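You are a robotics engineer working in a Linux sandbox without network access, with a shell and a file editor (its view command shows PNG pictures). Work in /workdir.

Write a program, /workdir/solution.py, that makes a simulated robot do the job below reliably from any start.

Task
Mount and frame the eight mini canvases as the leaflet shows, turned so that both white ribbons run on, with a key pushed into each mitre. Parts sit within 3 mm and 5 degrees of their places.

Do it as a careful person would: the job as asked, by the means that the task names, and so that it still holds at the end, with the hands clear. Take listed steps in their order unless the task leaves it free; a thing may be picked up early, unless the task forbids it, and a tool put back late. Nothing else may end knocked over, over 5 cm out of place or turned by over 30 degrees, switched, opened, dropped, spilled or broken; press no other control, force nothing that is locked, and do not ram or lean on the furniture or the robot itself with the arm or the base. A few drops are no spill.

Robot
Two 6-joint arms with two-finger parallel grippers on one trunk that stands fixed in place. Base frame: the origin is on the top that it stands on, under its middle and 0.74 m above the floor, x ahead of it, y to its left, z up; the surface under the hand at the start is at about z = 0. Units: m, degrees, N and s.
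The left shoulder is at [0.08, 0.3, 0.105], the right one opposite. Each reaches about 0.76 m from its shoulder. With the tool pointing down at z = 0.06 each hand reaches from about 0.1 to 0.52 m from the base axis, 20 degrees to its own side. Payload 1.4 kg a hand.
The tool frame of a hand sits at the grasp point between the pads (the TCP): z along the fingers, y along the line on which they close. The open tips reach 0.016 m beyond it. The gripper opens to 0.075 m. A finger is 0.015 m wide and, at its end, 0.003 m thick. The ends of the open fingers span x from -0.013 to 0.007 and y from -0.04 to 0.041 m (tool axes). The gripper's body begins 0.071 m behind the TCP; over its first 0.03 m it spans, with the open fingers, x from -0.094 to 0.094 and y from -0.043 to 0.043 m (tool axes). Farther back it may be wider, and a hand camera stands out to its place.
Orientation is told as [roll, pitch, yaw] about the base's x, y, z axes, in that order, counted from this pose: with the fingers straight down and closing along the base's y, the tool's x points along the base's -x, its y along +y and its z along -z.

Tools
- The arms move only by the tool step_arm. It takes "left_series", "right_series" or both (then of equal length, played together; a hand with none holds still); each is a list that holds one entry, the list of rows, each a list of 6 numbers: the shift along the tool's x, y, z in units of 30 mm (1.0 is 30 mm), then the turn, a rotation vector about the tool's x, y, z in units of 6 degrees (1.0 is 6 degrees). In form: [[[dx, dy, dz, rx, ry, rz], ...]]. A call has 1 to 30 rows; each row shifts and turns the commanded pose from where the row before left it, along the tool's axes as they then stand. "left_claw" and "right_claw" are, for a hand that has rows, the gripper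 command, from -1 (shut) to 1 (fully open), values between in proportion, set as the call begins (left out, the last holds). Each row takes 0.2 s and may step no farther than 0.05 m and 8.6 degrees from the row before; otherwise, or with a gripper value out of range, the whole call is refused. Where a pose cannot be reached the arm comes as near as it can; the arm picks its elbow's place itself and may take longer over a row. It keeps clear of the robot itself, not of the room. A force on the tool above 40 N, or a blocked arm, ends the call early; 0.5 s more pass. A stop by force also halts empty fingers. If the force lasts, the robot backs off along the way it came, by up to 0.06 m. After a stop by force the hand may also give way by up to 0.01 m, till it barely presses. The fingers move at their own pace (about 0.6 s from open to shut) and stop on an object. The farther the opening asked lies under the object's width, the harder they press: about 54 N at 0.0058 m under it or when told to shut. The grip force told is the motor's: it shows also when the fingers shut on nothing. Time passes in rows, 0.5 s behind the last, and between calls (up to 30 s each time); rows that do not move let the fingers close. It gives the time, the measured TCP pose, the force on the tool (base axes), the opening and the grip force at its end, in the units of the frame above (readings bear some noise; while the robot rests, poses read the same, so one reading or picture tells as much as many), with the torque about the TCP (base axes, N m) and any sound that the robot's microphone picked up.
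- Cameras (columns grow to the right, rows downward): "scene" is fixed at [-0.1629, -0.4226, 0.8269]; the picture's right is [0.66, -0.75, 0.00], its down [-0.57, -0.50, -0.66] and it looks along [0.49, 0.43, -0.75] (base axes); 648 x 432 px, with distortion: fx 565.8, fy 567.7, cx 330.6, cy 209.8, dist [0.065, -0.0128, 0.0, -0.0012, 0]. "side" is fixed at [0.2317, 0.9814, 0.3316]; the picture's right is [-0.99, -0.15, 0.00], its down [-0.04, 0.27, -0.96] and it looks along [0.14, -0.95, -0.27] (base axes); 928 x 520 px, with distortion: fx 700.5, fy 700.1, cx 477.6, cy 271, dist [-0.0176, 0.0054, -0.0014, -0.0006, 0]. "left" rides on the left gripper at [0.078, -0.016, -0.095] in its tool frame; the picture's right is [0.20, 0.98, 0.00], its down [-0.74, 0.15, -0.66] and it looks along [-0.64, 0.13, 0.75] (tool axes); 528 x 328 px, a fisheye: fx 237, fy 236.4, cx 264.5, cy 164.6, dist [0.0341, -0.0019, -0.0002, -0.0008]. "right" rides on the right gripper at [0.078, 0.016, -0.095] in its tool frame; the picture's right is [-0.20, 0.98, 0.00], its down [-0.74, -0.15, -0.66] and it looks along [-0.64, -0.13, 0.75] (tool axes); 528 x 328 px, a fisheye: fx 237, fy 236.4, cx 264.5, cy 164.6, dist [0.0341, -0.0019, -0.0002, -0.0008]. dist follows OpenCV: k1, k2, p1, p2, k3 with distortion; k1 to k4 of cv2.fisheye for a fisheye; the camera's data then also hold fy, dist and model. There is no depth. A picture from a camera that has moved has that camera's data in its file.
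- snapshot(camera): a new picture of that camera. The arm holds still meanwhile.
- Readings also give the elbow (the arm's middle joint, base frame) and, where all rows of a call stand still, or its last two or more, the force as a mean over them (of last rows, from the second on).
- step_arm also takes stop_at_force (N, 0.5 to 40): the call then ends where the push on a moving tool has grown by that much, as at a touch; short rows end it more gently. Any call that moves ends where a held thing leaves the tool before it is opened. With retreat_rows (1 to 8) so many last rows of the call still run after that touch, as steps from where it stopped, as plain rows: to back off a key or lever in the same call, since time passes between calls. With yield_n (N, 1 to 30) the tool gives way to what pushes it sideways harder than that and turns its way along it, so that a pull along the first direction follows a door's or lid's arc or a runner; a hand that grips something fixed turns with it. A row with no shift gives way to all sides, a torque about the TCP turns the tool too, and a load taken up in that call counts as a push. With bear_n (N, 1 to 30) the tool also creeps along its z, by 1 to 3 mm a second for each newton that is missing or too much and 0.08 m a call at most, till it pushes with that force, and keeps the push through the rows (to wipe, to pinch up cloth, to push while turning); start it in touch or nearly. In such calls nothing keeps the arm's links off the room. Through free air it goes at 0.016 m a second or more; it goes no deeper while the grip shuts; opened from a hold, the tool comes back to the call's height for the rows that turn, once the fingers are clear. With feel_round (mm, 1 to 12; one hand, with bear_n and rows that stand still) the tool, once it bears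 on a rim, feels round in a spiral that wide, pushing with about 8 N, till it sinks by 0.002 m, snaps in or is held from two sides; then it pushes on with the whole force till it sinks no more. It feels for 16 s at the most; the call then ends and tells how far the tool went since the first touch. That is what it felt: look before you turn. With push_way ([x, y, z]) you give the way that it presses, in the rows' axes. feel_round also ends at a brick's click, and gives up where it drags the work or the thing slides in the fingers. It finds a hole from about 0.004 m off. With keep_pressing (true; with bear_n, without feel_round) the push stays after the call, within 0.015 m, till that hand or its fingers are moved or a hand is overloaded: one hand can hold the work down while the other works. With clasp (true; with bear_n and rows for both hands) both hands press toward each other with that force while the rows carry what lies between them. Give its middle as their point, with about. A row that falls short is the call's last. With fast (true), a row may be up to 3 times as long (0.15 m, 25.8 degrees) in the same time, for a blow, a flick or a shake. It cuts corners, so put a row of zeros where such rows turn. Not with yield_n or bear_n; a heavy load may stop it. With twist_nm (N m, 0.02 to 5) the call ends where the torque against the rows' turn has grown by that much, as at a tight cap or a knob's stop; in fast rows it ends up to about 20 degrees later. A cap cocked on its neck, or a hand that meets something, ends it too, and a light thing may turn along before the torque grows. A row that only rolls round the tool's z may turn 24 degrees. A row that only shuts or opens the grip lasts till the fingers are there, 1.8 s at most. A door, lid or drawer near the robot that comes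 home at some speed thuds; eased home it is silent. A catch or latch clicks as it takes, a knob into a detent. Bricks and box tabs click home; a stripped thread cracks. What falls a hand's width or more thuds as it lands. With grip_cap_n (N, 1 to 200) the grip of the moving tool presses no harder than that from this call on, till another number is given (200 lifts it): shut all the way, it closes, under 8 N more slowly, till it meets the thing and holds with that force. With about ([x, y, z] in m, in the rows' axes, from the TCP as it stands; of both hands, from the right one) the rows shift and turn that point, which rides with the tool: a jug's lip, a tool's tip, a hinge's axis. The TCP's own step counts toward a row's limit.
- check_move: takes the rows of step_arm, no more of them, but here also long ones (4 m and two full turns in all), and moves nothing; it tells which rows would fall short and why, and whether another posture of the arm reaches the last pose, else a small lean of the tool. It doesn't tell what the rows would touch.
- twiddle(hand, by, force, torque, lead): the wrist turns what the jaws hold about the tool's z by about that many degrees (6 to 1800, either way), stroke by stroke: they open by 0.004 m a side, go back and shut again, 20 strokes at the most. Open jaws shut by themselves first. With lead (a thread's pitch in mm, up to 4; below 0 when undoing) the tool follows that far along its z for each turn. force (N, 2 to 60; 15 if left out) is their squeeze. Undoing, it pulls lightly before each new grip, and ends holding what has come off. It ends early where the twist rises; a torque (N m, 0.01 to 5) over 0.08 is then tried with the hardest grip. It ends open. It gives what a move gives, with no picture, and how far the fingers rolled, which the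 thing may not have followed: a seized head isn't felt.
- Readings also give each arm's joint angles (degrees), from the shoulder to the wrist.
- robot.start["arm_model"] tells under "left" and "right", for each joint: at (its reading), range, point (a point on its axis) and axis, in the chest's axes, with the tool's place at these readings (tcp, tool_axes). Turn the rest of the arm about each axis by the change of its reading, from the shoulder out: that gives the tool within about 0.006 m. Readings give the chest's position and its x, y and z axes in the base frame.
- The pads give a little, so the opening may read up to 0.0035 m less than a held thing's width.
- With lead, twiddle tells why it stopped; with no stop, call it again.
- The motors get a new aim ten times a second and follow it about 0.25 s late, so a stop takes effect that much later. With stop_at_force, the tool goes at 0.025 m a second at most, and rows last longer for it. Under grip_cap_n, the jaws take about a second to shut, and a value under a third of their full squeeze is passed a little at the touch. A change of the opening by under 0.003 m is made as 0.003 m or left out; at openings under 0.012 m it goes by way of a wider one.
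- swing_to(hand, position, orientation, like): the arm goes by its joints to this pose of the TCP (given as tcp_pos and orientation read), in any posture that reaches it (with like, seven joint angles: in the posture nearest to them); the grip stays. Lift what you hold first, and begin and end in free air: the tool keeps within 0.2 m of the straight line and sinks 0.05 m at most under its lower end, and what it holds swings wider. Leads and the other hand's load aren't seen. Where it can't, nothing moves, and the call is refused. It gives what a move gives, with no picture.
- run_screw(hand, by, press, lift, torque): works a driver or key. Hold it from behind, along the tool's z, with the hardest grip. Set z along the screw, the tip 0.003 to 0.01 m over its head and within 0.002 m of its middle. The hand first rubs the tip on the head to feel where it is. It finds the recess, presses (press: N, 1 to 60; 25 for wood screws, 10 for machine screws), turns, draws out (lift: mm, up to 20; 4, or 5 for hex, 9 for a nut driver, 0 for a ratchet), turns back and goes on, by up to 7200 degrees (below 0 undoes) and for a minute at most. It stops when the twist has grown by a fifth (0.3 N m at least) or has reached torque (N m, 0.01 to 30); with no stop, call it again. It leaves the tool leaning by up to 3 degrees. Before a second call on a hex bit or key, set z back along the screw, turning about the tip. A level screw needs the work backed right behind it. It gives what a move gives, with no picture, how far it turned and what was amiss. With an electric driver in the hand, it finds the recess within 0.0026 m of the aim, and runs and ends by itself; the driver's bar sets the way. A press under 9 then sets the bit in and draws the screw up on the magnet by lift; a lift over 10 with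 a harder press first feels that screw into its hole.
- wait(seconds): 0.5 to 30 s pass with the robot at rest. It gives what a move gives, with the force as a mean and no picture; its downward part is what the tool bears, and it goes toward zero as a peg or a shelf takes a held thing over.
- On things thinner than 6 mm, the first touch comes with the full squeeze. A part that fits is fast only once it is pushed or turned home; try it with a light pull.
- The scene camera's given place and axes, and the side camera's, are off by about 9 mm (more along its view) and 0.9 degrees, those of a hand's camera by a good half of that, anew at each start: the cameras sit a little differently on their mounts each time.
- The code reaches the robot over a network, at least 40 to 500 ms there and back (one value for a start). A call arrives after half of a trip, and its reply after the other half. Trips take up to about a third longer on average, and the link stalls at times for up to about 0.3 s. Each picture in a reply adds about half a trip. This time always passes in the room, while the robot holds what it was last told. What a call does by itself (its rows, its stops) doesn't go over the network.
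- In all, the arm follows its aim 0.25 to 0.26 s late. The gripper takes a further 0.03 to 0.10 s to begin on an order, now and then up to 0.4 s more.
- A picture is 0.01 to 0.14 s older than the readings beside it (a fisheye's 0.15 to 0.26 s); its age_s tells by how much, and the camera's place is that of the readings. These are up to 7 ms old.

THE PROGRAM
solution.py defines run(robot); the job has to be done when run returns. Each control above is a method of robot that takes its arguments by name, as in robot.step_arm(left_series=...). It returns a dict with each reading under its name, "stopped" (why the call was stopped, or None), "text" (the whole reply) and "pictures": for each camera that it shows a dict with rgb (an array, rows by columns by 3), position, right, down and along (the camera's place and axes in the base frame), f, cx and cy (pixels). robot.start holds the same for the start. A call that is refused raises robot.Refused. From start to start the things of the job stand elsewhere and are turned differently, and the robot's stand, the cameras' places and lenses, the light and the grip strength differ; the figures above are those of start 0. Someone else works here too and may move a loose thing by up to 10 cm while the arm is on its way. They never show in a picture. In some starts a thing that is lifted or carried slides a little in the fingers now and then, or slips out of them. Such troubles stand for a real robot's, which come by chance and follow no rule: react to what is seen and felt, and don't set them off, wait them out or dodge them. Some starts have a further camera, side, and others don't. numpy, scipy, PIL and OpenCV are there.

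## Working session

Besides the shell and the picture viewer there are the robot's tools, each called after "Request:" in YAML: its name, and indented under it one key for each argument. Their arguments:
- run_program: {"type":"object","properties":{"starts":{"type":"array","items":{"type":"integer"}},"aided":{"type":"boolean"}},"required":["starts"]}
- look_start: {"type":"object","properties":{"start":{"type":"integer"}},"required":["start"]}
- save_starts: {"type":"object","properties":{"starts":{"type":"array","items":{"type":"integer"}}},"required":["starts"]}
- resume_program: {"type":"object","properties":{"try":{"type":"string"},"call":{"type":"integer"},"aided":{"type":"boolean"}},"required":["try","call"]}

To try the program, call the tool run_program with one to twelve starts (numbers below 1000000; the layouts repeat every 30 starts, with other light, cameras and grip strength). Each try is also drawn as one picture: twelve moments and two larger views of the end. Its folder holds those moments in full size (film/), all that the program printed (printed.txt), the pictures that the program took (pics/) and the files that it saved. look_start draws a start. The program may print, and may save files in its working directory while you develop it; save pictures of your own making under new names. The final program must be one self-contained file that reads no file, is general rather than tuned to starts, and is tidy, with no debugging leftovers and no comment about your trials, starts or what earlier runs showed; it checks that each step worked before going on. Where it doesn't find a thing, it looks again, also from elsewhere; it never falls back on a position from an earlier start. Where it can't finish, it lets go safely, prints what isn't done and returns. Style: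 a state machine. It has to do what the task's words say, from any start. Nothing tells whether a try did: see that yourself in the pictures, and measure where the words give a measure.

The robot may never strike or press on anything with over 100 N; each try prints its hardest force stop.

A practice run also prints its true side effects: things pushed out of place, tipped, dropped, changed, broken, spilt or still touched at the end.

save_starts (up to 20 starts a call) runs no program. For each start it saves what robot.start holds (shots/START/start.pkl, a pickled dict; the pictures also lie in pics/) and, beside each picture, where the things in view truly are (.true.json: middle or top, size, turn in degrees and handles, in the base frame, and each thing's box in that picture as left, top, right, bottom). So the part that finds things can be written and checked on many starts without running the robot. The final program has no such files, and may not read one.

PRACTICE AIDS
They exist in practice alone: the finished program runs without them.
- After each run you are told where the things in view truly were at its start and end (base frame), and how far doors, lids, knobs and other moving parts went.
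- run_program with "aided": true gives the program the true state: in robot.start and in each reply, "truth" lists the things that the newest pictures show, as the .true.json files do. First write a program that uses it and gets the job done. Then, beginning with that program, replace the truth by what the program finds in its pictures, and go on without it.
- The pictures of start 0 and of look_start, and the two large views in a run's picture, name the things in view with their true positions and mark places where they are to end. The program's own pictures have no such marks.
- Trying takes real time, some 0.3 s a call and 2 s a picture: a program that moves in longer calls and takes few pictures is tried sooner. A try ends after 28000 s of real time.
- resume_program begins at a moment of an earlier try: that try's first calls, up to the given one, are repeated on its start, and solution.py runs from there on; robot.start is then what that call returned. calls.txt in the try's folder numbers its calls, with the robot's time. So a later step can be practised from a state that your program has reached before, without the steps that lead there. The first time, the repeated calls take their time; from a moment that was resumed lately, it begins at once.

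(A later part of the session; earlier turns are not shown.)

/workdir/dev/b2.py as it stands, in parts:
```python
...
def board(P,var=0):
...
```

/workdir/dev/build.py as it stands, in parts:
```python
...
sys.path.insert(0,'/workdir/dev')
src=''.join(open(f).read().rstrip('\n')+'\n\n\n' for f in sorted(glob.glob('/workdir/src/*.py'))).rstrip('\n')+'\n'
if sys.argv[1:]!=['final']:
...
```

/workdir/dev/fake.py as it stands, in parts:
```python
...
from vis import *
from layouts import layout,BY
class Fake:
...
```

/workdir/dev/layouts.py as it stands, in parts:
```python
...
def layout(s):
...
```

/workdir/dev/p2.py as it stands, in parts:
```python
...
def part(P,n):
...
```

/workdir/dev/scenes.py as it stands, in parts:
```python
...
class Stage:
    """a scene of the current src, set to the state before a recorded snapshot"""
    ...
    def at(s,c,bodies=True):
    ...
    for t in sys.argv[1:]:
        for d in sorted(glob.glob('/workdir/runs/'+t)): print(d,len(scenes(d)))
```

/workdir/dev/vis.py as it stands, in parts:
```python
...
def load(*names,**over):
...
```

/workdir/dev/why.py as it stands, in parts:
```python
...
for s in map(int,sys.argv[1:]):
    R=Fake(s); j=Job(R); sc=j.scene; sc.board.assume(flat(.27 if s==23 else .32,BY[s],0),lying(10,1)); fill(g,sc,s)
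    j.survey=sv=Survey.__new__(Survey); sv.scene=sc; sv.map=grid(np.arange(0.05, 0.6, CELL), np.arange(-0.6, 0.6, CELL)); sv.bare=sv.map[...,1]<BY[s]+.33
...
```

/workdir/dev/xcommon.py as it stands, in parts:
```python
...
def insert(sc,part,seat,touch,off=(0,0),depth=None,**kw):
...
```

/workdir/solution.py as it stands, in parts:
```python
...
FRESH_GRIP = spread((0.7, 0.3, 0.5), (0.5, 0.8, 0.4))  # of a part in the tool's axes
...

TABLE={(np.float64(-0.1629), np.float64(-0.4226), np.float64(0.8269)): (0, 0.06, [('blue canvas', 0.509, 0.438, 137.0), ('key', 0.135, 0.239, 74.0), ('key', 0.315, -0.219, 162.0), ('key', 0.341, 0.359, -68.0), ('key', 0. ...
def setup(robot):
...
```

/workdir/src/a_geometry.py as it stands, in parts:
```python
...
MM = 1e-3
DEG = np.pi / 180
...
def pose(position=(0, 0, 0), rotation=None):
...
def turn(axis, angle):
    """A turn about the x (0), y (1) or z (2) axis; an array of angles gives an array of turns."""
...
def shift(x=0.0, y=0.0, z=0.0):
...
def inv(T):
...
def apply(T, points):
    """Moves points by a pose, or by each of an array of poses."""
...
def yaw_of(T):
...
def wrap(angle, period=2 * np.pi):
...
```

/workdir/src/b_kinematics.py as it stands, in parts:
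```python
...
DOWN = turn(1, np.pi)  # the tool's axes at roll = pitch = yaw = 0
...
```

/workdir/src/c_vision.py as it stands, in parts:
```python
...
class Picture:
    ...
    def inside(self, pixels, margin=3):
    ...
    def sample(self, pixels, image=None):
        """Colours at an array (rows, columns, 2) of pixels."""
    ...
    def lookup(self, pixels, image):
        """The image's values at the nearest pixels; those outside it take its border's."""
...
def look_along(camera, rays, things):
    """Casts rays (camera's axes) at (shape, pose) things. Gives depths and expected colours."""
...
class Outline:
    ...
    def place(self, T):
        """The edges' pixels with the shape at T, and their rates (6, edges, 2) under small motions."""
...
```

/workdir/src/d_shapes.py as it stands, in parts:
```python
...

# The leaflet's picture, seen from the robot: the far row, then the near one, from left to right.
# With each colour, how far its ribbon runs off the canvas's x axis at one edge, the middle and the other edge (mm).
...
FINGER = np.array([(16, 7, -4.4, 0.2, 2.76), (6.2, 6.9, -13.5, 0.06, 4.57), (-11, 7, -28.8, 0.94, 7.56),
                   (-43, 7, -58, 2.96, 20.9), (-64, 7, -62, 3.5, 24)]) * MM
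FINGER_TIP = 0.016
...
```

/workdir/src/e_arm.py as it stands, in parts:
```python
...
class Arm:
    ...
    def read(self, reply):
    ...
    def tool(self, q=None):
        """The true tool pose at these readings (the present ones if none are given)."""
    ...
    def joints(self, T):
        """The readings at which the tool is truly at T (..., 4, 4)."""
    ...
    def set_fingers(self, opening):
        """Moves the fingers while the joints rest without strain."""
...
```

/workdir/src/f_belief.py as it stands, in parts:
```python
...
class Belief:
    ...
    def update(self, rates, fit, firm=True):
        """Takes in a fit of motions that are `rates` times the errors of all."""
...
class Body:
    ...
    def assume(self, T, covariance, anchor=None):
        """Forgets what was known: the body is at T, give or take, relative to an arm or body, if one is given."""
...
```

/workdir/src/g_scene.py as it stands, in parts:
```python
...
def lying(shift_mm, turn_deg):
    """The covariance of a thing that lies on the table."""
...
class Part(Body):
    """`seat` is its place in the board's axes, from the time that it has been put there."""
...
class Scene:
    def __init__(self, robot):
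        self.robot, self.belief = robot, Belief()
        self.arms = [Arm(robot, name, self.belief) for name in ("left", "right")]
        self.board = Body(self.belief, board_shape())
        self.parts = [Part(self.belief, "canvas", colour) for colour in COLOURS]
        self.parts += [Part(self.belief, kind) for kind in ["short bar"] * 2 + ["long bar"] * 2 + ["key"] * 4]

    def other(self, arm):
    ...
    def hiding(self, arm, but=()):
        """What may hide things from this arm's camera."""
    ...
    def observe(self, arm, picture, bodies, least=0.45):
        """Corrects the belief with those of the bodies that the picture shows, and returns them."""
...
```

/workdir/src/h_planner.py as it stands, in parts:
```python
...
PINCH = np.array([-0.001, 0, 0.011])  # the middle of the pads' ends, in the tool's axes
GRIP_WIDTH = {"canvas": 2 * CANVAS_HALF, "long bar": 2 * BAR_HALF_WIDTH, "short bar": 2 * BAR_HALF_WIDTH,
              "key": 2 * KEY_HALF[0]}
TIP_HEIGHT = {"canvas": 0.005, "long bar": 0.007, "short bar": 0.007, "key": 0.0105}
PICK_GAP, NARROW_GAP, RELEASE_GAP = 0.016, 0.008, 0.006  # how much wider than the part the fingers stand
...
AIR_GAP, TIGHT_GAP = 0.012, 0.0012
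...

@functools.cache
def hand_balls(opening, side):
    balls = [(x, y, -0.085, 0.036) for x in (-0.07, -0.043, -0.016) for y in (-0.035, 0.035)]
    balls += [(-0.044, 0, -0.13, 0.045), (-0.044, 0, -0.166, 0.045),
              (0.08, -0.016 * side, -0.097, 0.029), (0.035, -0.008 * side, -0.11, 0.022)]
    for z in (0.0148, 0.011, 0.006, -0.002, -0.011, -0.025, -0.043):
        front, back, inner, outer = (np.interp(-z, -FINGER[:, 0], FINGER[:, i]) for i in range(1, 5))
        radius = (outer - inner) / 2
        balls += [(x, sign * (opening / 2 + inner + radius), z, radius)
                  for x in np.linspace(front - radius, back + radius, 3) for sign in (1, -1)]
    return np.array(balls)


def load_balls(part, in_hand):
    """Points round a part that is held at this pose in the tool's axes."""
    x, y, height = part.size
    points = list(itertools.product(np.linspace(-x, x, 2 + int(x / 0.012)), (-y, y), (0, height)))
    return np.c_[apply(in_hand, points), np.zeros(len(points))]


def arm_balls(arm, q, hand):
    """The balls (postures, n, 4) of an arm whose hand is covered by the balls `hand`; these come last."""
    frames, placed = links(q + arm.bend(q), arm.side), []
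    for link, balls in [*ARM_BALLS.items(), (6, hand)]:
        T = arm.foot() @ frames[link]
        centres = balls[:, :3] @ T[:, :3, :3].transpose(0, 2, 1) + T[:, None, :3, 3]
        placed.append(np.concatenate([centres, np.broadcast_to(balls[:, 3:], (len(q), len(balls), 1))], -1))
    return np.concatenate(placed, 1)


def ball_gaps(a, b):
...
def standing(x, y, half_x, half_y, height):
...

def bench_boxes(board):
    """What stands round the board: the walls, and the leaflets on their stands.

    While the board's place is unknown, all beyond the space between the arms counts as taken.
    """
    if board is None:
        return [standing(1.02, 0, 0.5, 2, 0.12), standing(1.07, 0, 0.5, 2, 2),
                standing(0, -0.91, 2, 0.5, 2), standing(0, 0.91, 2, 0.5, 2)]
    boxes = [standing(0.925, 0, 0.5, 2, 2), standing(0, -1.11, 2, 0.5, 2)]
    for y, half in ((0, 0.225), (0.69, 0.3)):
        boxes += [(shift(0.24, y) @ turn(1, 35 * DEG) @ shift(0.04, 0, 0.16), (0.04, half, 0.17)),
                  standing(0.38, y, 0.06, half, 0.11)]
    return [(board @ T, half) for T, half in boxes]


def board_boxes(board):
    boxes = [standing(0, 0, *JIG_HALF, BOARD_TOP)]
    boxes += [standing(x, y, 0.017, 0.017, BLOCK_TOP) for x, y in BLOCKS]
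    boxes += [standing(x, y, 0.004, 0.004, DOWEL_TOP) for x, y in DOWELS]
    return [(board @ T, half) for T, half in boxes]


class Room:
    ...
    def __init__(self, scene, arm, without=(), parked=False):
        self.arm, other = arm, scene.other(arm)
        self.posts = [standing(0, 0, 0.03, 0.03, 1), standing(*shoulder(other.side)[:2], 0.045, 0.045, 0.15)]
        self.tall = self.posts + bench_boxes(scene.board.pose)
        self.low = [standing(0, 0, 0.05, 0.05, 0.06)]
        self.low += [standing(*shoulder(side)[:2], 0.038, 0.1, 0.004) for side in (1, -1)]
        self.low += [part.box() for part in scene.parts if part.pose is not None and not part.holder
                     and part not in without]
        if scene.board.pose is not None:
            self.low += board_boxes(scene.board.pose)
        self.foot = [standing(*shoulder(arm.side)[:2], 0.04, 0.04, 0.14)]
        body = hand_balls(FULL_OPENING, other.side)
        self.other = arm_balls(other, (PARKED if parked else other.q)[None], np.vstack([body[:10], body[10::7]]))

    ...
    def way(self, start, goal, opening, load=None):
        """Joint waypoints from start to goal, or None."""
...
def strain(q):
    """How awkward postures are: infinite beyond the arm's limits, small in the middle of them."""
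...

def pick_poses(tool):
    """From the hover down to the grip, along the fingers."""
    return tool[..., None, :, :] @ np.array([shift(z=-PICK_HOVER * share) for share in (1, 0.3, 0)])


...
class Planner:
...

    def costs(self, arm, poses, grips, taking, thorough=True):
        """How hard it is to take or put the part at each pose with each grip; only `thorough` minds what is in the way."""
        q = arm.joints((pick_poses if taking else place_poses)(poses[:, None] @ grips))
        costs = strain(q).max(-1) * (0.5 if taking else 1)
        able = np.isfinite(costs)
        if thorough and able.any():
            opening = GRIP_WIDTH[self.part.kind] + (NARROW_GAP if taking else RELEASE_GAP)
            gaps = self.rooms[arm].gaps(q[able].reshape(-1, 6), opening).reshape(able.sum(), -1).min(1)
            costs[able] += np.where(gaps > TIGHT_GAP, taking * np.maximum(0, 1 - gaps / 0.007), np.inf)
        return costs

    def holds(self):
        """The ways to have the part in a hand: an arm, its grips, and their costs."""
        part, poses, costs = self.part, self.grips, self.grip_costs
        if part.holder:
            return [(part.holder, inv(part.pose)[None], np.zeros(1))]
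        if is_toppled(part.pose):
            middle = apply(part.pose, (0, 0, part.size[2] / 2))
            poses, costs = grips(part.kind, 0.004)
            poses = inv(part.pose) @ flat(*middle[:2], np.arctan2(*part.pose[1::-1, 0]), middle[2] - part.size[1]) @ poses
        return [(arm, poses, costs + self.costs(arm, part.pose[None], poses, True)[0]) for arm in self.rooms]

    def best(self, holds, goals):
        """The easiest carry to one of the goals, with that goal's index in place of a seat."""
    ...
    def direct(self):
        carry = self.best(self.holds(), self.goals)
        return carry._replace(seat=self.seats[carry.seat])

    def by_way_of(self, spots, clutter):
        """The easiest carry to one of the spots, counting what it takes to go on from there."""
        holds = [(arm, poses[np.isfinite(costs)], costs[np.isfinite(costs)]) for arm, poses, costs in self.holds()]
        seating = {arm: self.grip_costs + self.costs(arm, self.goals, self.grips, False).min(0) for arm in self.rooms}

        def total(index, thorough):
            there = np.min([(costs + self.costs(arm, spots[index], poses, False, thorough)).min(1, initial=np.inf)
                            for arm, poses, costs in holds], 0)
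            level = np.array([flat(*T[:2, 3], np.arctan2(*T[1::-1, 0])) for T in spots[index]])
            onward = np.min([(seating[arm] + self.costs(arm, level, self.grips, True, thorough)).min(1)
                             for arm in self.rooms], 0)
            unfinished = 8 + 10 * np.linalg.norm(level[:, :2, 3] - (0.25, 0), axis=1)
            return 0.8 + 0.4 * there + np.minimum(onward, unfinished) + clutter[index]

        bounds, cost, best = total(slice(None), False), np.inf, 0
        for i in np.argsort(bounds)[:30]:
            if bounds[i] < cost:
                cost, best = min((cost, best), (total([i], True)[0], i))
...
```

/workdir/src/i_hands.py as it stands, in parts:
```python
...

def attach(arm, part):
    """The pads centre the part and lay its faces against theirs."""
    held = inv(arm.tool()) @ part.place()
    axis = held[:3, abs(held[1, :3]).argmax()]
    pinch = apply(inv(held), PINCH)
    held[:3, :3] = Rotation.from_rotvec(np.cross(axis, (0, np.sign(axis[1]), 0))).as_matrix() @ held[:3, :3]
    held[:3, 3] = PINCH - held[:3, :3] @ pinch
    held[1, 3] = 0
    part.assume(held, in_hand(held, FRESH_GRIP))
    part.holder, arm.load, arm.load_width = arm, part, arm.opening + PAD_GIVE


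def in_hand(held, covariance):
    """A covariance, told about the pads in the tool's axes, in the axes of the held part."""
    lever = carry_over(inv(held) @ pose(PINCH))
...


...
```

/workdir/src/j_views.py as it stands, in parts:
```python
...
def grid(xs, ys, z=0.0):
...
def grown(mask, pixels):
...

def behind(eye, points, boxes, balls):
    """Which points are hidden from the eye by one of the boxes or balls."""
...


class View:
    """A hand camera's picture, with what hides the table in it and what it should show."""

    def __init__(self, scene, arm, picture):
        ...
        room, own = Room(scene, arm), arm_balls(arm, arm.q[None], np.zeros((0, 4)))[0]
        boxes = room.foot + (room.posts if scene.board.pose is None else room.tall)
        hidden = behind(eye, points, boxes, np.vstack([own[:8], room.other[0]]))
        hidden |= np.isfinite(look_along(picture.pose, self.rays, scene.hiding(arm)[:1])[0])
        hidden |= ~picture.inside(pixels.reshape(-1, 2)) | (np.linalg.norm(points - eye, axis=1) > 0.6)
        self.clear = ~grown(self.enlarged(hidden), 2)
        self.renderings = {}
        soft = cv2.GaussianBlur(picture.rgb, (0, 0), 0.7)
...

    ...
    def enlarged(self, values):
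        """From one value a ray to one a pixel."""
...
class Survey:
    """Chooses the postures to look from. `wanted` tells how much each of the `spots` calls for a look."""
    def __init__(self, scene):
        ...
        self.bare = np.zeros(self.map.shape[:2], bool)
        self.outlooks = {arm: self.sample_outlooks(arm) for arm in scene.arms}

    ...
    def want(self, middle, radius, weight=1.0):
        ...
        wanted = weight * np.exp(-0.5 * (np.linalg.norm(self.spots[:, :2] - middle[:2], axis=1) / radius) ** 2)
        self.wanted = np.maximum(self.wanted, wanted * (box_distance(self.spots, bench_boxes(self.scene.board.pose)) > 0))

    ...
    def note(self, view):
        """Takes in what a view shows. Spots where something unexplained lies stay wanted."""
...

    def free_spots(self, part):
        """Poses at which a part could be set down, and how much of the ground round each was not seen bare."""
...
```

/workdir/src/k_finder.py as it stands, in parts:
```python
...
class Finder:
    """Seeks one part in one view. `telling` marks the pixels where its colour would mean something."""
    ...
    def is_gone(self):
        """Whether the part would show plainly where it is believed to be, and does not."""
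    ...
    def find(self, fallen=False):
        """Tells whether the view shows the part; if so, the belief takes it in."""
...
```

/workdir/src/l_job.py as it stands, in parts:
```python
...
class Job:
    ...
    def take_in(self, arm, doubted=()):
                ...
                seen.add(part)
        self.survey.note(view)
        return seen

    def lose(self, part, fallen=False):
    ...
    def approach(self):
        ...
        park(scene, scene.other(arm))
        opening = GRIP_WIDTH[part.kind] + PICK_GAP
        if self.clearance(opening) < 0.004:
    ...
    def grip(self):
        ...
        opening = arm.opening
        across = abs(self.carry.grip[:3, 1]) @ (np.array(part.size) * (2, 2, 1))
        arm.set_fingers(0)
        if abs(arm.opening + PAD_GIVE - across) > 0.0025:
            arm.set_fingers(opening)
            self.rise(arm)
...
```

View /workdir/v/a.png

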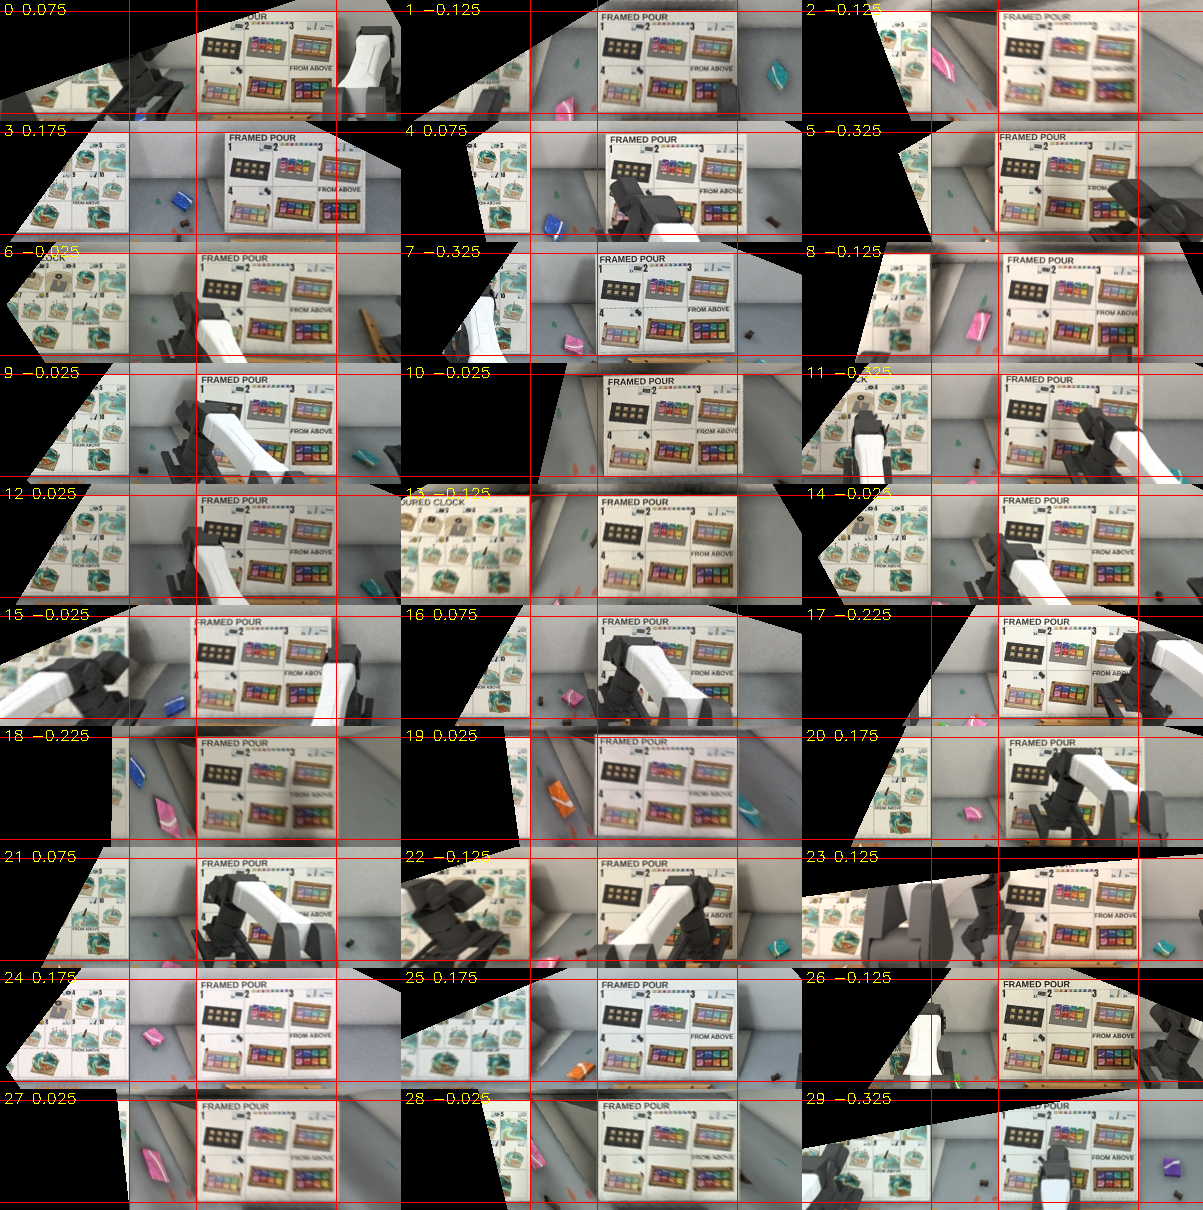

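```bash
cd /workdir && export OMP_NUM_THREADS=1 OPENBLAS_NUM_THREADS=1 && cat > dev/ed.py <<'E'
def sub(f,a,b,n=1):
    f='/workdir/'+(f if '/' in f else __import__('glob').glob('/workdir/src/'+f+'_*.py')[0][9:])
    s=open(f).read(); assert s.count(a)>=1,(f,a); assert n!=1 or s.count(a)==1,('many',f,a); open(f,'w').write(s.replace(a,b))
def between(f,a,b,new):
    f='/workdir/'+(f if '/' in f else __import__('glob').glob('/workdir/src/'+f+'_*.py')[0][9:])
    s=open(f).read(); i=s.index(a); j=s.index(b,i) if b else len(s); open(f,'w').write(s[:i]+new+s[j:])
E
python - <<'E'
import sys; sys.path.insert(0,'dev')
from ed import *
sub('d','''# The leaflet's picture''','''# The leaflet leans back behind the board (board's axes). Where it stands along that plane has to be seen.
LEAFLET_PLANE, LEAFLET_HALF, LEAFLET_LENGTH = shift(0.227) @ turn(1, 30 * DEG), 0.21, 0.306
LEAFLET_PLACES = np.arange(-0.15, 0.1, 0.004)

# The leaflet's picture''')
sub('g','''        self.parts = [Part(''','''        self.leaflet_places = LEAFLET_PLACES
        self.parts = [Part(''')
between('h','def bench_boxes','def board_boxes','''def bench_boxes(scene):
    """What stands round the board: the walls, the leaflet and the neighbouring kit's leaflet.

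    While the board's place is unknown, all beyond the space between the arms counts as taken.
    """
    if scene.board.pose is None:
        return [standing(0.99, 0, 0.5, 2, 0.12), standing(1.05, 0, 0.5, 2, 2),
                standing(0, -0.91, 2, 0.5, 2), standing(0, 0.91, 2, 0.5, 2)]
    boxes = [standing(0.925, 0, 0.5, 2, 2), standing(0, -1.11, 2, 0.5, 2)]
    for low, high in (scene.leaflet_places[[0, -1]] + (-LEAFLET_HALF, LEAFLET_HALF), (0.41, 1.0)):
        y, half = (low + high) / 2, (high - low) / 2 + 0.003
        boxes += [(LEAFLET_PLANE @ shift(0.018, y, LEAFLET_LENGTH / 2), (0.02, half, LEAFLET_LENGTH / 2)),
                  standing(0.37, y, 0.06, half, 0.12), standing(0.33, y, 0.1, half, 0.005)]
    return [(scene.board.pose @ T, half) for T, half in boxes]


''')
sub('h','bench_boxes(scene.board.pose)','bench_boxes(scene)')
sub('j','bench_boxes(self.scene.board.pose)','bench_boxes(self.scene)')
between('h','@functools.cache\ndef grips','def pick_poses','''@functools.cache
def grips(kind, tip_height):
    """Tool poses in a part's axes, and what speaks against each. Skew ones only serve to fetch a part."""
    yaws = {"canvas": [a + b for a in (0, 90, 180, 270) for b in (0, -22, 22)],
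            "key": range(0, 360, 15)}.get(kind, (0, 180))
    offsets = {"canvas": {0: 0, 0.016: 1.0}, "key": {0: 0},
               "long bar": {0.025: 0, 0.045: 0.3, 0: 0.5, 0.065: 0.8, -0.025: 1.0, -0.05: 1.5, 0.105: 4, -0.09: 4},
               "short bar": {0: 0, 0.02: 0.3, -0.02: 0.2, 0.045: 2}}[kind]
    tips = np.array([(FINGER[0, i], 0, FINGER_TIP) for i in (1, 2)])
    poses, costs = [], []
    for yaw, pitch, offset in itertools.product(yaws, (0, -10, -20, -32, 10, 20, 28, 36, 44), offsets):
        tilted = DOWN @ turn(1, -pitch * DEG)
        x, z = apply(tilted, PINCH)[0], apply(tilted, tips)[:, 2].min()
        if yaw % 90 == 0 or not offset:
            poses.append(turn(2, yaw * DEG) @ shift(-x - offset, 0, tip_height - z) @ tilted)
            costs.append(offsets[offset] + (pitch / 30) ** 2 + (yaw % 90 > 0))
    return np.array(poses), np.array(costs)


def grip_width(part, grip):
    return abs(grip[..., :3, 1]) @ (np.array(part.size) * (2, 2, 1))


def is_square(part, grip):
    """Whether the pads lie on the faces by which the part is put on."""
    faces = {"canvas": [0, 1], "key": [0]}.get(part.kind, [1])
    return abs(grip[..., faces, 1]).max(-1) > np.cos(5 * DEG)


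''')
between('h','    def costs(self','    def holds','''    def costs(self, arm, poses, grips, taking, thorough=True):
        """How hard it is to take or put the part at each pose with each grip; `thorough` minds what is in the way."""
        q = arm.joints((pick_poses if taking else place_poses)(poses[:, None] @ grips))
        costs = strain(q).max(-1) * (0.5 if taking else 1)
        openings = grip_width(self.part, grips).round(3) + (NARROW_GAP if taking else RELEASE_GAP)
        for opening in np.unique(openings) if thorough else ():
            able = np.isfinite(costs) & (openings == opening)
            if able.any():
                gaps = self.rooms[arm].gaps(q[able].reshape(-1, 6), opening).reshape(able.sum(), -1).min(1)
                costs[able] += np.where(gaps > TIGHT_GAP, taking * np.maximum(0, 1 - gaps / 0.007), np.inf)
        return costs

''')
sub('h','''        carry = self.best(self.holds(), self.goals)
''','''        holds = [(arm, poses, np.where(is_square(self.part, poses), costs, np.inf)) for arm, poses, costs in self.holds()]
        carry = self.best(holds, self.goals)
''')
sub('h','''        seating = {arm: self.grip_costs + self.costs(arm, self.goals, self.grips, False).min(0) for arm in self.rooms}
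''','''        square = is_square(self.part, self.grips)
        seating = {arm: self.grip_costs[square] + self.costs(arm, self.goals, self.grips[square], False).min(0)
                   for arm in self.rooms}
''')
sub('h','self.costs(arm, level, self.grips, True, thorough)','self.costs(arm, level, self.grips[square], True, thorough)')
between('h','GRIP_WIDTH = ','TIP_HEIGHT','')
sub('l','GRIP_WIDTH[part.kind] + PICK_GAP','grip_width(part, self.carry.grip) + PICK_GAP',0)
sub('l','''        across = abs(self.carry.grip[:3, 1]) @ (np.array(part.size) * (2, 2, 1))
        arm.set_fingers(0)
        if abs(arm.opening + PAD_GIVE - across) > 0.0025:
''','''        most = grip_width(part, self.carry.grip)
        least = most if is_square(part, self.carry.grip) else 0.55 * min(most, 2 * part.size[1])
        arm.set_fingers(0)
        if not least - 0.0025 < arm.opening + PAD_GIVE < most + 0.0025:
''')
between('i','def attach','def in_hand','''def attach(arm, part):
    """The pads centre the part and, unless the grip is skew, lay its faces against theirs."""
    held = inv(arm.tool()) @ part.place()
    square = is_square(part, inv(held))
    if square:
        axis, pinch = held[:3, abs(held[1, :3]).argmax()], apply(inv(held), PINCH)
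        held[:3, :3] = Rotation.from_rotvec(np.cross(axis, (0, np.sign(axis[1]), 0))).as_matrix() @ held[:3, :3]
        held[:3, 3] = PINCH - held[:3, :3] @ pinch
    held[1, 3] -= apply(held, (0, 0, part.size[2] / 2))[1]
    part.assume(held, in_hand(held, FRESH_GRIP) + (0 if square else lying(1.5, 10)))
    part.holder, arm.load, arm.load_width = arm, part, arm.opening + PAD_GIVE


''')
# leaflet by sight
sub('j','''        boxes = room.foot + (room.posts if scene.board.pose is None else room.tall)
        hidden = behind(eye, points, boxes, np.vstack([own[:8], room.other[0]]))
        hidden |= np.isfinite(look_along(picture.pose, self.rays, scene.hiding(arm)[:1])[0])
        hidden |= ~picture.inside(pixels.reshape(-1, 2)) | (np.linalg.norm(points - eye, axis=1) > 0.6)
        self.clear = ~grown(self.enlarged(hidden), 2)
''','''        hidden = behind(eye, points, room.foot + room.posts, np.vstack([own[:8], room.other[0]]))
        hidden |= np.isfinite(look_along(picture.pose, self.rays, scene.hiding(arm)[:1])[0])
        hidden |= ~picture.inside(pixels.reshape(-1, 2)) | (np.linalg.norm(points - eye, axis=1) > 0.6)
        self.past_robot = ~grown(self.enlarged(hidden), 2)
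        if scene.board.pose is not None:
            hidden |= behind(eye, points, room.tall)
        self.clear = ~grown(self.enlarged(hidden), 2)
''')
sub('j','def behind(eye, points, boxes, balls):','def behind(eye, points, boxes, balls=np.zeros((0, 4))):')
sub('j','''    """A hand camera's picture, with what hides the table in it and what it should show."""''','''    """A hand camera's picture and what it should show. The table is in sight where it is `clear`."""''')
sub('j','''        self.outlooks = {''','''        self.strip = np.arange(-0.42, 0.36, 0.004)
        self.paper = np.zeros(len(self.strip))
        self.outlooks = {''')
sub('j','''    def free_spots(self''','''    def note_leaflet(self, view):
        """Narrows down where the leaflet stands, from where its plane shows white paper."""
        points = apply(self.scene.board.pose @ LEAFLET_PLANE, grid(self.strip, np.linspace(0.012, 0.08, 18))[..., [2, 0, 1]])
        picture, eye = view.picture, view.picture.pose[:3, 3]
        pixels = picture.pixels(points)
        shown = picture.lookup(pixels, view.past_robot).all(1) & (np.linalg.norm(points[:, 0] - eye, axis=1) < 0.42)
        hsv = picture.lookup(pixels, view.hsv)
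        whiteness = np.quantile(hsv[..., 2] * (1 - hsv[..., 1]), 0.85, axis=1)
        self.paper += shown * np.clip((whiteness - 1.25) / 0.15, -1, 1)
        scores = (abs(self.strip - LEAFLET_PLACES[:, None]) < LEAFLET_HALF) @ np.clip(self.paper, -1, 1)
        self.scene.leaflet_places = LEAFLET_PLACES[scores > scores.max() - 1.2]

    def free_spots(self''')
sub('l','''        self.survey.note(view)
        return seen''','''        self.survey.note(view)
        self.survey.note_leaflet(view)
        return seen''')
E
cat > dev/det.py <<'E'
from scenes import *
from fake import *
import time
g=load(); globals().update(g)
def truth(n):
    T=[(t['name'].replace(' mini','').replace(' frame','').replace('bow-tie ',''),np.array(t['centre'][:2]),t['yaw']) for t in layout(n%30)]
    if n%30==1: T.append(('teal canvas',np.array([.624,-.472]),-136))
    return T
def judge(TR,name,T):
    c=[(np.linalg.norm(p-T[:2,3]),wrap(yaw_of(T)/DEG-y,180 if name=='key' else 360)) for nm,p,y in TR if nm==name]
    return min(c) if c else (9,0)
for d in sorted(glob.glob('/workdir/runs/'+sys.argv[1])):
    st=Stage(g,d.split('/')[-1]); TR=truth(st.n); found={}; t0=time.time(); when=[]; k=0; sv=Survey(st.sc); lf=[]
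    for c in st.S:
        sc,arm,pic=st.at(c)
        if sc.board.pose is None: continue
        k+=1
        sc.observe(arm,pic,[sc.board])
        for p,T in found.items(): p.assume(T,lying(3,2))
        v=View(sc,arm,pic); sv.note_leaflet(v); lf.append('%d/%d'%tuple(sc.leaflet_places[[0,-1]]*1e3))
        for p in found:
            if Finder(v,p).is_gone(): print('  GONE?',c,p.name)
        for p in sc.parts[::-1]:
            if p.pose is None and Finder(v,p).find():
                found[p]=p.pose; e=judge(TR,p.name,p.pose); when.append('%s%d'%(p.name[:2],k))
                if e[0]>.012 or abs(e[1])>8: print('  WRONG',st.n,c,p.name,p.pose[:2,3].round(3),np.round(e,3))
    print(st.n,len(found),[p.name for p in sc.parts if p not in found],' '.join(when),'%.0fs'%(time.time()-t0)); print('    leaflet',*dict.fromkeys(lf))
E
(python dev/det.py '012_start3*' > v/f0.txt 2>&1 & python dev/det.py '012_start[45]*' > v/f1.txt 2>&1; wait); cat v/f0.txt v/f1.txt
```

```text
31 14 ['teal canvas', 'yellow canvas'] lo1 ke3 sh3 gr3 ke4 ke4 sh4 re4 pu4 ke5 lo5 pi5 bl5 or6 7s
    leaflet -150/-125 2/2
  WRONG 33 16 green canvas [0.145 0.436] [ 0.015 -1.213]
  WRONG 33 16 teal canvas [ 0.491 -0.096] [ 0.012 -1.314]
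  GONE? 29 green canvas
33 15 ['blue canvas'] ke1 ye1 gr1 te1 pu1 sh4 pi4 ke5 lo5 lo5 sh7 re7 ke8 ke8 or13 10s
    leaflet -150/98 -150/-81 -89/-77 -81/-81
35 16 [] ke1 ke1 ye1 pi1 bl1 ke2 sh2 ke3 gr3 te3 pu3 lo4 or4 re5 sh8 lo11 7s
    leaflet -150/98 -121/-113 2/14 10/18 14/14
38 14 ['long bar', 'long bar'] re1 ke2 bl2 ke5 pi5 gr5 ke6 sh6 ye6 te6 pu6 ke7 or9 sh14 13s
    leaflet -150/98 -150/-137 -17/-5 -13/-9 -9/-9
42 15 ['blue canvas'] re1 gr1 ke2 ye3 ke4 sh4 te4 ke5 ke5 sh5 or5 pi5 pu9 lo10 lo10 9s
    leaflet 90/98 -1/6 2/2
46 13 ['short bar', 'long bar', 'key'] bl1 or4 gr4 ke5 ke5 sh5 ye5 pu5 re6 ke7 pi8 te9 lo12 12s
    leaflet -1/6 94/98 2/6 2/2
47 14 ['short bar', 'long bar'] ke2 pi2 ke3 ke3 pu3 ke4 sh4 bl4 ye5 re5 te5 gr6 or7 lo13 9s
    leaflet -150/98 -1/6 2/2
53 15 ['long bar'] ke1 pu1 ke2 or3 ke4 ke4 sh4 pi4 ye5 re5 sh7 lo8 gr8 bl8 te11 8s
    leaflet -137/-129 -9/-1
59 15 ['red canvas'] ke1 or1 pi1 bl1 sh2 gr2 ye4 te4 lo6 lo6 ke7 sh7 ke8 ke12 pu12 8s
    leaflet -150/98 -125/98 -1/6 2/2
```

```bash
cd /workdir && export OMP_NUM_THREADS=1 OPENBLAS_NUM_THREADS=1 && cat > dev/leaf3.py <<'E'
from scenes import *
from fake import *
g=load(); globals().update(g)
for d in sys.argv[1:]:
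    st=Stage(g,'012_start'+d); k=0; strip=np.arange(-0.42, 0.36, 0.012)
    for c in st.S:
        sc,arm,pic=st.at(c)
        if sc.board.pose is None: continue
        k+=1; sc.observe(arm,pic,[sc.board]); view=View(sc,arm,pic)
        points = apply(sc.board.pose @ LEAFLET_PLANE, grid(strip, np.linspace(0.012, 0.08, 18))[..., [2, 0, 1]])
        eye=pic.pose[:3,3]; pixels = pic.pixels(points)
        shown = pic.lookup(pixels, view.past_robot).all(1) & (np.linalg.norm(points[:, 0] - eye, axis=1) < 0.42)
        hsv = pic.lookup(pixels, view.hsv); w = np.quantile(hsv[..., 2] * (1 - hsv[..., 1]), 0.85, axis=1)
        if shown.any(): print(d,c,''.join('.' if not s else '0123456789ABCDEFGHIJKLMNOPQRSTUVWXYZ'[min(35,int(x*10))] for s,x in zip(shown,w)),apply(inv(sc.board.pose),eye).round(2))
E
python dev/leaf3.py 31 42 46 53
```

```text
31 9 ....................................CCCCCD9AABBBCCDDD99.......... [ 0.03 -0.01  0.29]
31 12 ........................DCCC..................................... [-0.02  0.11  0.22]
31 17 .................6EEEEDDDDDD..................................... [-0.05 -0.24  0.22]
31 19 .......................................................A9999..... [0.04 0.16 0.27]
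31 30 AAAA9999AAAA..................................................... [ 0.12 -0.29  0.23]
31 34 ...............................................CBCDEF8999AAAAAAAA [0.08 0.31 0.22]
31 41 ............................................DEDEFEFGHBBBBBBBFBBBB [0.15 0.13 0.25]
31 43 9................................................................ [-0.04 -0.49  0.29]
42 8 .....................CCBBBBBCCEDDDDDDDDDEE9...................... [0.07 0.05 0.27]
42 11 ...................................BBCDDEE9ABCCCDEEEE99.......... [0.09 0.06 0.25]
42 13 ................................CDDDDDDDDD99..................... [-0.1   0.01  0.24]
42 15 .........999AAA997EEEDDDDDDDDDFEEE............................... [-0.01 -0.22  0.28]
42 22 ...............................................DEFFFF89998888888. [0.21 0.26 0.26]
42 27 ....AAAAAAAAAAAA...FF............................................ [-0.05 -0.38  0.23]
42 29 ..................................EFFFFGGGBBBDEEFGGGGBBB......... [ 0.08 -0.03  0.29]
42 33 ...BBAAG8478999.................................................. [ 0.21 -0.28  0.27]
46 9 ..........................................AABCCDDEEEE99.......... [ 0.06 -0.06  0.25]
46 15 ..................CCCCBBBBBBBBC.................................. [-0.08 -0.05  0.24]
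46 17 .............................DDDDDDDDDDDDDAACCCDDDDDD999A........ [0.   0.16 0.27]
46 20 ................A7FEEEE.......................................... [ 0.05 -0.29  0.21]
46 27 ................................................BBBAA868898BAAAAA [0.17 0.29 0.32]
46 30 .........B.B..................................................... [-0.05 -0.44  0.22]
46 37 ...CCCCCCCCCCCBBBBHGGFFFEEFFFF................................... [ 0.12 -0.07  0.26]
53 10 ......................................FFDEABBCCCCDD.............. [ 0.03 -0.1   0.23]
53 13 ..................DDDD........................................... [-0.   -0.04  0.31]
53 17 ........................................................AAAAAAAAA [0.06 0.22 0.24]
53 20 BBBBBBBAAAAD98876FCBCC........................................... [ 0.09 -0.34  0.23]
53 34 BBBBB............................................................ [-0.01 -0.49  0.24]
53 36 ........879789999EDDDDDDCCCCCE................................... [ 0.26 -0.23  0.31]
53 38 .......................BBAAABEDDDDDEEEEEDE....................... [ 0.21 -0.08  0.27]
53 43 ............................................................88777 [0.17 0.4  0.21]
```

```bash
cd /workdir && export OMP_NUM_THREADS=1 OPENBLAS_NUM_THREADS=1 && python - <<'E'
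import sys; sys.path.insert(0,'dev')
from ed import *
sub('j','''        self.strip = np.arange(-0.42, 0.36, 0.004)
        self.paper = np.zeros(len(self.strip))
''','''        self.leaflet_votes = np.zeros(len(LEAFLET_PLACES))
''')
between('j','    def note_leaflet','    def free_spots','''    def note_leaflet(self, view):
        """Narrows down where the leaflet stands, by where its white margins could show against the table."""
        picture, plane = view.picture, self.scene.board.pose @ LEAFLET_PLANE
        for sign, place in itertools.product((1, -1), range(len(LEAFLET_PLACES))):
            edge = LEAFLET_PLACES[place] + sign * LEAFLET_HALF
            points = grid(edge + sign * np.array([-7, -5, 5, 8, 12]) * MM, np.linspace(0.011, 0.07, 12))
            points = apply(plane, points[..., [2, 0, 1]])
            pixels = picture.pixels(points)
            if picture.lookup(pixels, view.past_robot).all() and np.linalg.norm(points[0, 0] - picture.pose[:3, 3]) < 0.42:
                tones = np.log(picture.sample(pixels).min(-1) + 5)
                steps = tones[:2].mean(0) - tones[2:].max(0)
                self.leaflet_votes[place] += np.clip((min(steps[:2].mean(), np.median(steps)) - 0.06) / 0.08, -0.5, 1)
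        self.scene.leaflet_places = LEAFLET_PLACES[self.leaflet_votes > self.leaflet_votes.max() - 1.2]

''')
E
(python dev/det.py '012_start3*' > v/f0.txt 2>&1 & python dev/det.py '012_start[45]*' > v/f1.txt 2>&1; wait); cat v/f0.txt v/f1.txt | grep leafl
```

```text
    leaflet -5/98 -5/54 -5/2 -1/2
    leaflet -150/98 -150/6 -85/-77
    leaflet -150/98 10/14
    leaflet -150/98 -17/-9
    leaflet -150/98 -1/42 -1/6
    leaflet -150/98 -1/2
    leaflet -150/98 -1/2 -1/6
    leaflet -150/98 -89/-5 -13/-5
    leaflet -150/98 -117/2 -1/2
```

```bash
cd /workdir && export OMP_NUM_THREADS=1 OPENBLAS_NUM_THREADS=1 && echo "LEAF={3:-81,4:-28,5:12,8:-12,10:-18,15:18,20:-22,23:-9}" >> dev/layouts.py && sed -i 's/import layout,BY/import layout,BY,LEAF/' dev/fake.py && sed -i 's/flat(.27 if s==23 else .32,BY\[s\],0),lying(10,1));/flat(.271 if s==23 else .321,BY[s],0),lying(10,1)); sc.leaflet_places=(LEAF.get(s,0)+np.array([-3,3]))*MM;/' dev/feas.py dev/why.py && (python dev/feas.py $(seq 0 14) > v/f0.txt 2>&1 & python dev/feas.py $(seq 15 29) > v/f1.txt 2>&1; wait); cat v/f0.txt v/f1.txt | sed -E 's/ [lr](0\.[0-9])(\/[12]0)?//g'
```

```text
0 0.0748 | *r0.8 | l1.1/20 | *l1.0/10 | 9s
1 -0.1252 r1.1/28 r1.2/28 *r1.5/36 | | *r1.2/20 | *r0.9/10 | 6s
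2 -0.1252 l1.2/20 *l1.7/36 *r1.0/10 *r0.8 *l0.9/10 | *r0.8 | *r1.2/20 | | 13s
3 0.1748 *r1.0/10 *l2.1/36 | r1.3/28 | | *r0.8 | 10s
4 0.0748 *r0.8 *l1.1/20 | | | *r1.1/20 | 10s
5 -0.3252 r1.1/28 *r1.0/20 | | | *r1.6/20 | 7s
6 -0.0252 l1.2/28 *r0.9 | *r1.2/20 | r1.3/28 | | 9s
7 -0.3252 *r1.1/20 *l1.7/36 *r2.0/44 | | r1.1/10 | *r2.3/44 | 8s
8 -0.1252 l1.1/28 r1.5/28 | | | *l0.8 | 7s
9 -0.0252 r1.2/28 *l0.8 | | *r1.4/28 | *l1.4/36 | 8s
10 -0.0252 | | r1.4/28 | | 7s
11 -0.3252 *r1.5/28 | *r0.9 | r1.1/10 | *r1.7/36 | 9s
12 0.0248 r1.2/28 *l0.8 *r1.2/20 | | *l2.0/10 | | 12s
13 -0.1252 r1.1/28 *l0.9/10 | | *r1.1/10 | *l2.3/44 | 9s
14 -0.0252 l1.2/28 *r1.0/20 *r0.8 | r1.3/28 | r1.4/28 | | 8s
15 -0.0252 r1.0/20 l1.2/28 l1.5 *l0.9/10 | *r0.8 | l1.4/28 | XXkey | 8s
16 0.0748 *r0.8 *l1.7/36 | | *l1.4/20 | *l2.1/36 | 7s
17 -0.2252 *l0.8 *l1.0/20 | | r1.1/10 | *r1.4/28 | 9s
18 -0.2252 r1.5/28 *l1.5/28 XXblu | | | *r1.1/20 *l1.0/10 | 9s
19 0.0248 r1.0/28 *r0.8 *l0.8 *l1.9/36 | *l0.9 | l1.4/28 | | 11s
20 0.1748 *r0.8 *l2.2/44 *r0.8 | | l1.0/10 | ? *r1.1/20 | 9s
21 0.0748 *r0.8 | | l1.3/28 | *r1.4/36 | 8s
22 -0.1252/28 r1.1/28 *r0.9 | | | l1.0/10 *l1.4/28 | 7s
23 0.1248 r1.0/28 r1.0/28 *r0.8 *l0.8 | | | *l1.0/10 | 10s
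24 0.1748 *r0.9/10 *r0.9/10 *l2.4/44 | | l1.0/10 | *r1.2/20 | 7s
25 0.1748 *r0.8 *l1.0/10 *l1.4/36 | | l1.0/10 | *r1.1/20 | 12s
26 -0.1252 *l1.0/20 *l0.8 | | *r1.2/20 | l1.1/20 *r0.8 | 12s
27 0.0248 r1.2/28 l1.3/28 *l1.0/20 *l0.8 | | r1.4/28 | XXkey | 9s
28 -0.0252 *l0.8 *l1.8/44 | | *l1.4/28 | r1.4/20 | 10s
29 -0.3252 r1.3/28 XXpur | | | *r1.6/36 *r1.9/44 | 6s
```

```bash
cd /workdir && python dev/build.py && python -m pyflakes solution.py 2>/dev/null | head
```

```text
(no output)
```

Request:
run_program:
  starts: [10,0]

```text
start 10: the program ran to its end; ended at 372 s after 199 calls; force stops 0; side effects: none; picture: runs/013_start10/film.png
truly, at the start (base frame, m): long frame bar middle [0.471, -0.022, 0.01], turned -92.0 degrees; long frame bar middle [0.517, -0.025, 0.01], turned 90.0 degrees; short frame bar middle [0.338, 0.203, 0.01], turned 1.0 degrees; short frame bar middle [0.417, -0.342, 0.01], turned 86.0 degrees; bow-tie key middle [0.515, 0.291, 0.009], turned 151.0 degrees; bow-tie key middle [0.531, -0.346, 0.009], turned 163.0 degrees; bow-tie key middle [0.153, 0.146, 0.009], turned 114.0 degrees; bow-tie key middle [0.304, -0.374, 0.009], turned 77.0 degrees; purple mini canvas middle [0.29, -0.254, 0.008], turned -100.0 degrees; blue mini canvas middle [0.452, 0.268, 0.008], turned 175.0 degrees; teal mini canvas middle [0.486, -0.241, 0.008], turned -9.0 degrees; green mini canvas middle [0.067, 0.144, 0.008], turned -119.0 degrees; pink mini canvas middle [0.496, 0.192, 0.008], turned 73.0 degrees; red mini canvas middle [0.246, -0.419, 0.008], turned 107.0 degrees; orange mini canvas middle [0.187, 0.219, 0.008], turned 150.0 degrees; yellow mini canvas middle [0.109, -0.027, 0.008], turned -132.0 degrees
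truly, at the end (base frame, m): long frame bar middle [0.471, -0.022, 0.01], turned -92.0 degrees; long frame bar middle [0.517, -0.025, 0.01], turned 90.0 degrees; short frame bar middle [0.338, 0.203, 0.01], turned 1.0 degrees; short frame bar middle [0.417, -0.342, 0.01], turned 86.0 degrees; bow-tie key middle [0.515, 0.291, 0.009], turned 151.0 degrees; bow-tie key middle [0.531, -0.346, 0.009], turned 163.0 degrees; bow-tie key middle [0.153, 0.146, 0.009], turned 114.0 degrees; bow-tie key middle [0.304, -0.374, 0.009], turned 77.0 degrees; purple mini canvas middle [0.352, 0.072, 0.03], turned -90.0 degrees; blue mini canvas middle [0.352, 0.007, 0.03], turned -90.0 degrees; teal mini canvas middle [0.353, -0.057, 0.03], turned -90.0 degrees; green mini canvas middle [0.058, 0.214, 0.008], turned -112.0 degrees; pink mini canvas middle [0.287, 0.073, 0.03], turned -90.0 degrees; red mini canvas middle [0.287, 0.007, 0.03], turned -90.0 degrees; orange mini canvas middle [0.287, -0.058, 0.03], turned -90.0 degrees; yellow mini canvas middle [0.287, -0.123, 0.03], turned -90.0 degrees
Not done: green canvas, short bar, short bar, long bar, long bar, key, key, key, key

start 0: the program ran to its end; ended at 1076 s after 556 calls; force stops 0; side effects: none; picture: runs/013_start0/film.png
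truly, at the start (base frame, m): long frame bar middle [0.466, 0.063, 0.01], turned -87.0 degrees; long frame bar middle [0.517, 0.075, 0.01], turned 90.0 degrees; short frame bar middle [0.299, 0.274, 0.01], turned 179.0 degrees; short frame bar middle [0.347, -0.147, 0.01], turned 11.0 degrees; bow-tie key middle [0.135, 0.239, 0.009], turned 74.0 degrees; bow-tie key middle [0.315, -0.219, 0.009], turned 162.0 degrees; bow-tie key middle [0.341, 0.359, 0.009], turned -68.0 degrees; bow-tie key middle [0.389, -0.239, 0.009], turned -100.0 degrees; purple mini canvas middle [0.103, -0.103, 0.008], turned -1.0 degrees; blue mini canvas middle [0.509, 0.438, 0.008], turned 137.0 degrees; teal mini canvas middle [0.501, -0.318, 0.008], turned 8.0 degrees; green mini canvas middle [0.106, 0.154, 0.008], turned -177.0 degrees; pink mini canvas middle [0.418, 0.377, 0.008], turned 86.0 degrees; red mini canvas middle [0.14, -0.215, 0.008], turned -164.0 degrees; orange mini canvas middle [0.262, 0.376, 0.008], turned 166.0 degrees; yellow mini canvas middle [0.153, 0.035, 0.008], turned 5.0 degrees
truly, at the end (base frame, m): long frame bar middle [0.466, 0.063, 0.01], turned -87.0 degrees; long frame bar middle [0.517, 0.075, 0.01], turned 90.0 degrees; short frame bar middle [0.299, 0.274, 0.01], turned 179.0 degrees; short frame bar middle [0.347, -0.147, 0.01], turned 11.0 degrees; bow-tie key middle [0.135, 0.239, 0.009], turned 74.0 degrees; bow-tie key middle [0.315, -0.219, 0.009], turned 162.0 degrees; bow-tie key middle [0.341, 0.359, 0.009], turned -68.0 degrees; bow-tie key middle [0.389, -0.239, 0.009], turned -100.0 degrees; purple mini canvas middle [0.352, 0.173, 0.03], turned -90.0 degrees; blue mini canvas middle [0.509, 0.438, 0.008], turned 137.0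 degrees; teal mini canvas middle [0.502, -0.317, 0.008], turned 8.0 degrees; green mini canvas middle [0.106, 0.154, 0.008], turned -177.0 degrees; pink mini canvas middle [0.287, 0.173, 0.03], turned -90.0 degrees; red mini canvas middle [0.155, -0.205, 0.008], turned 178.0 degrees; orange mini canvas middle [0.287, 0.043, 0.03], turned -90.0 degrees; yellow mini canvas middle [0.287, -0.022, 0.03], turned -90.0 degrees
Not done: blue canvas, teal canvas, green canvas, red canvas, short bar, short bar, long bar, long bar, key, key, key, key
```

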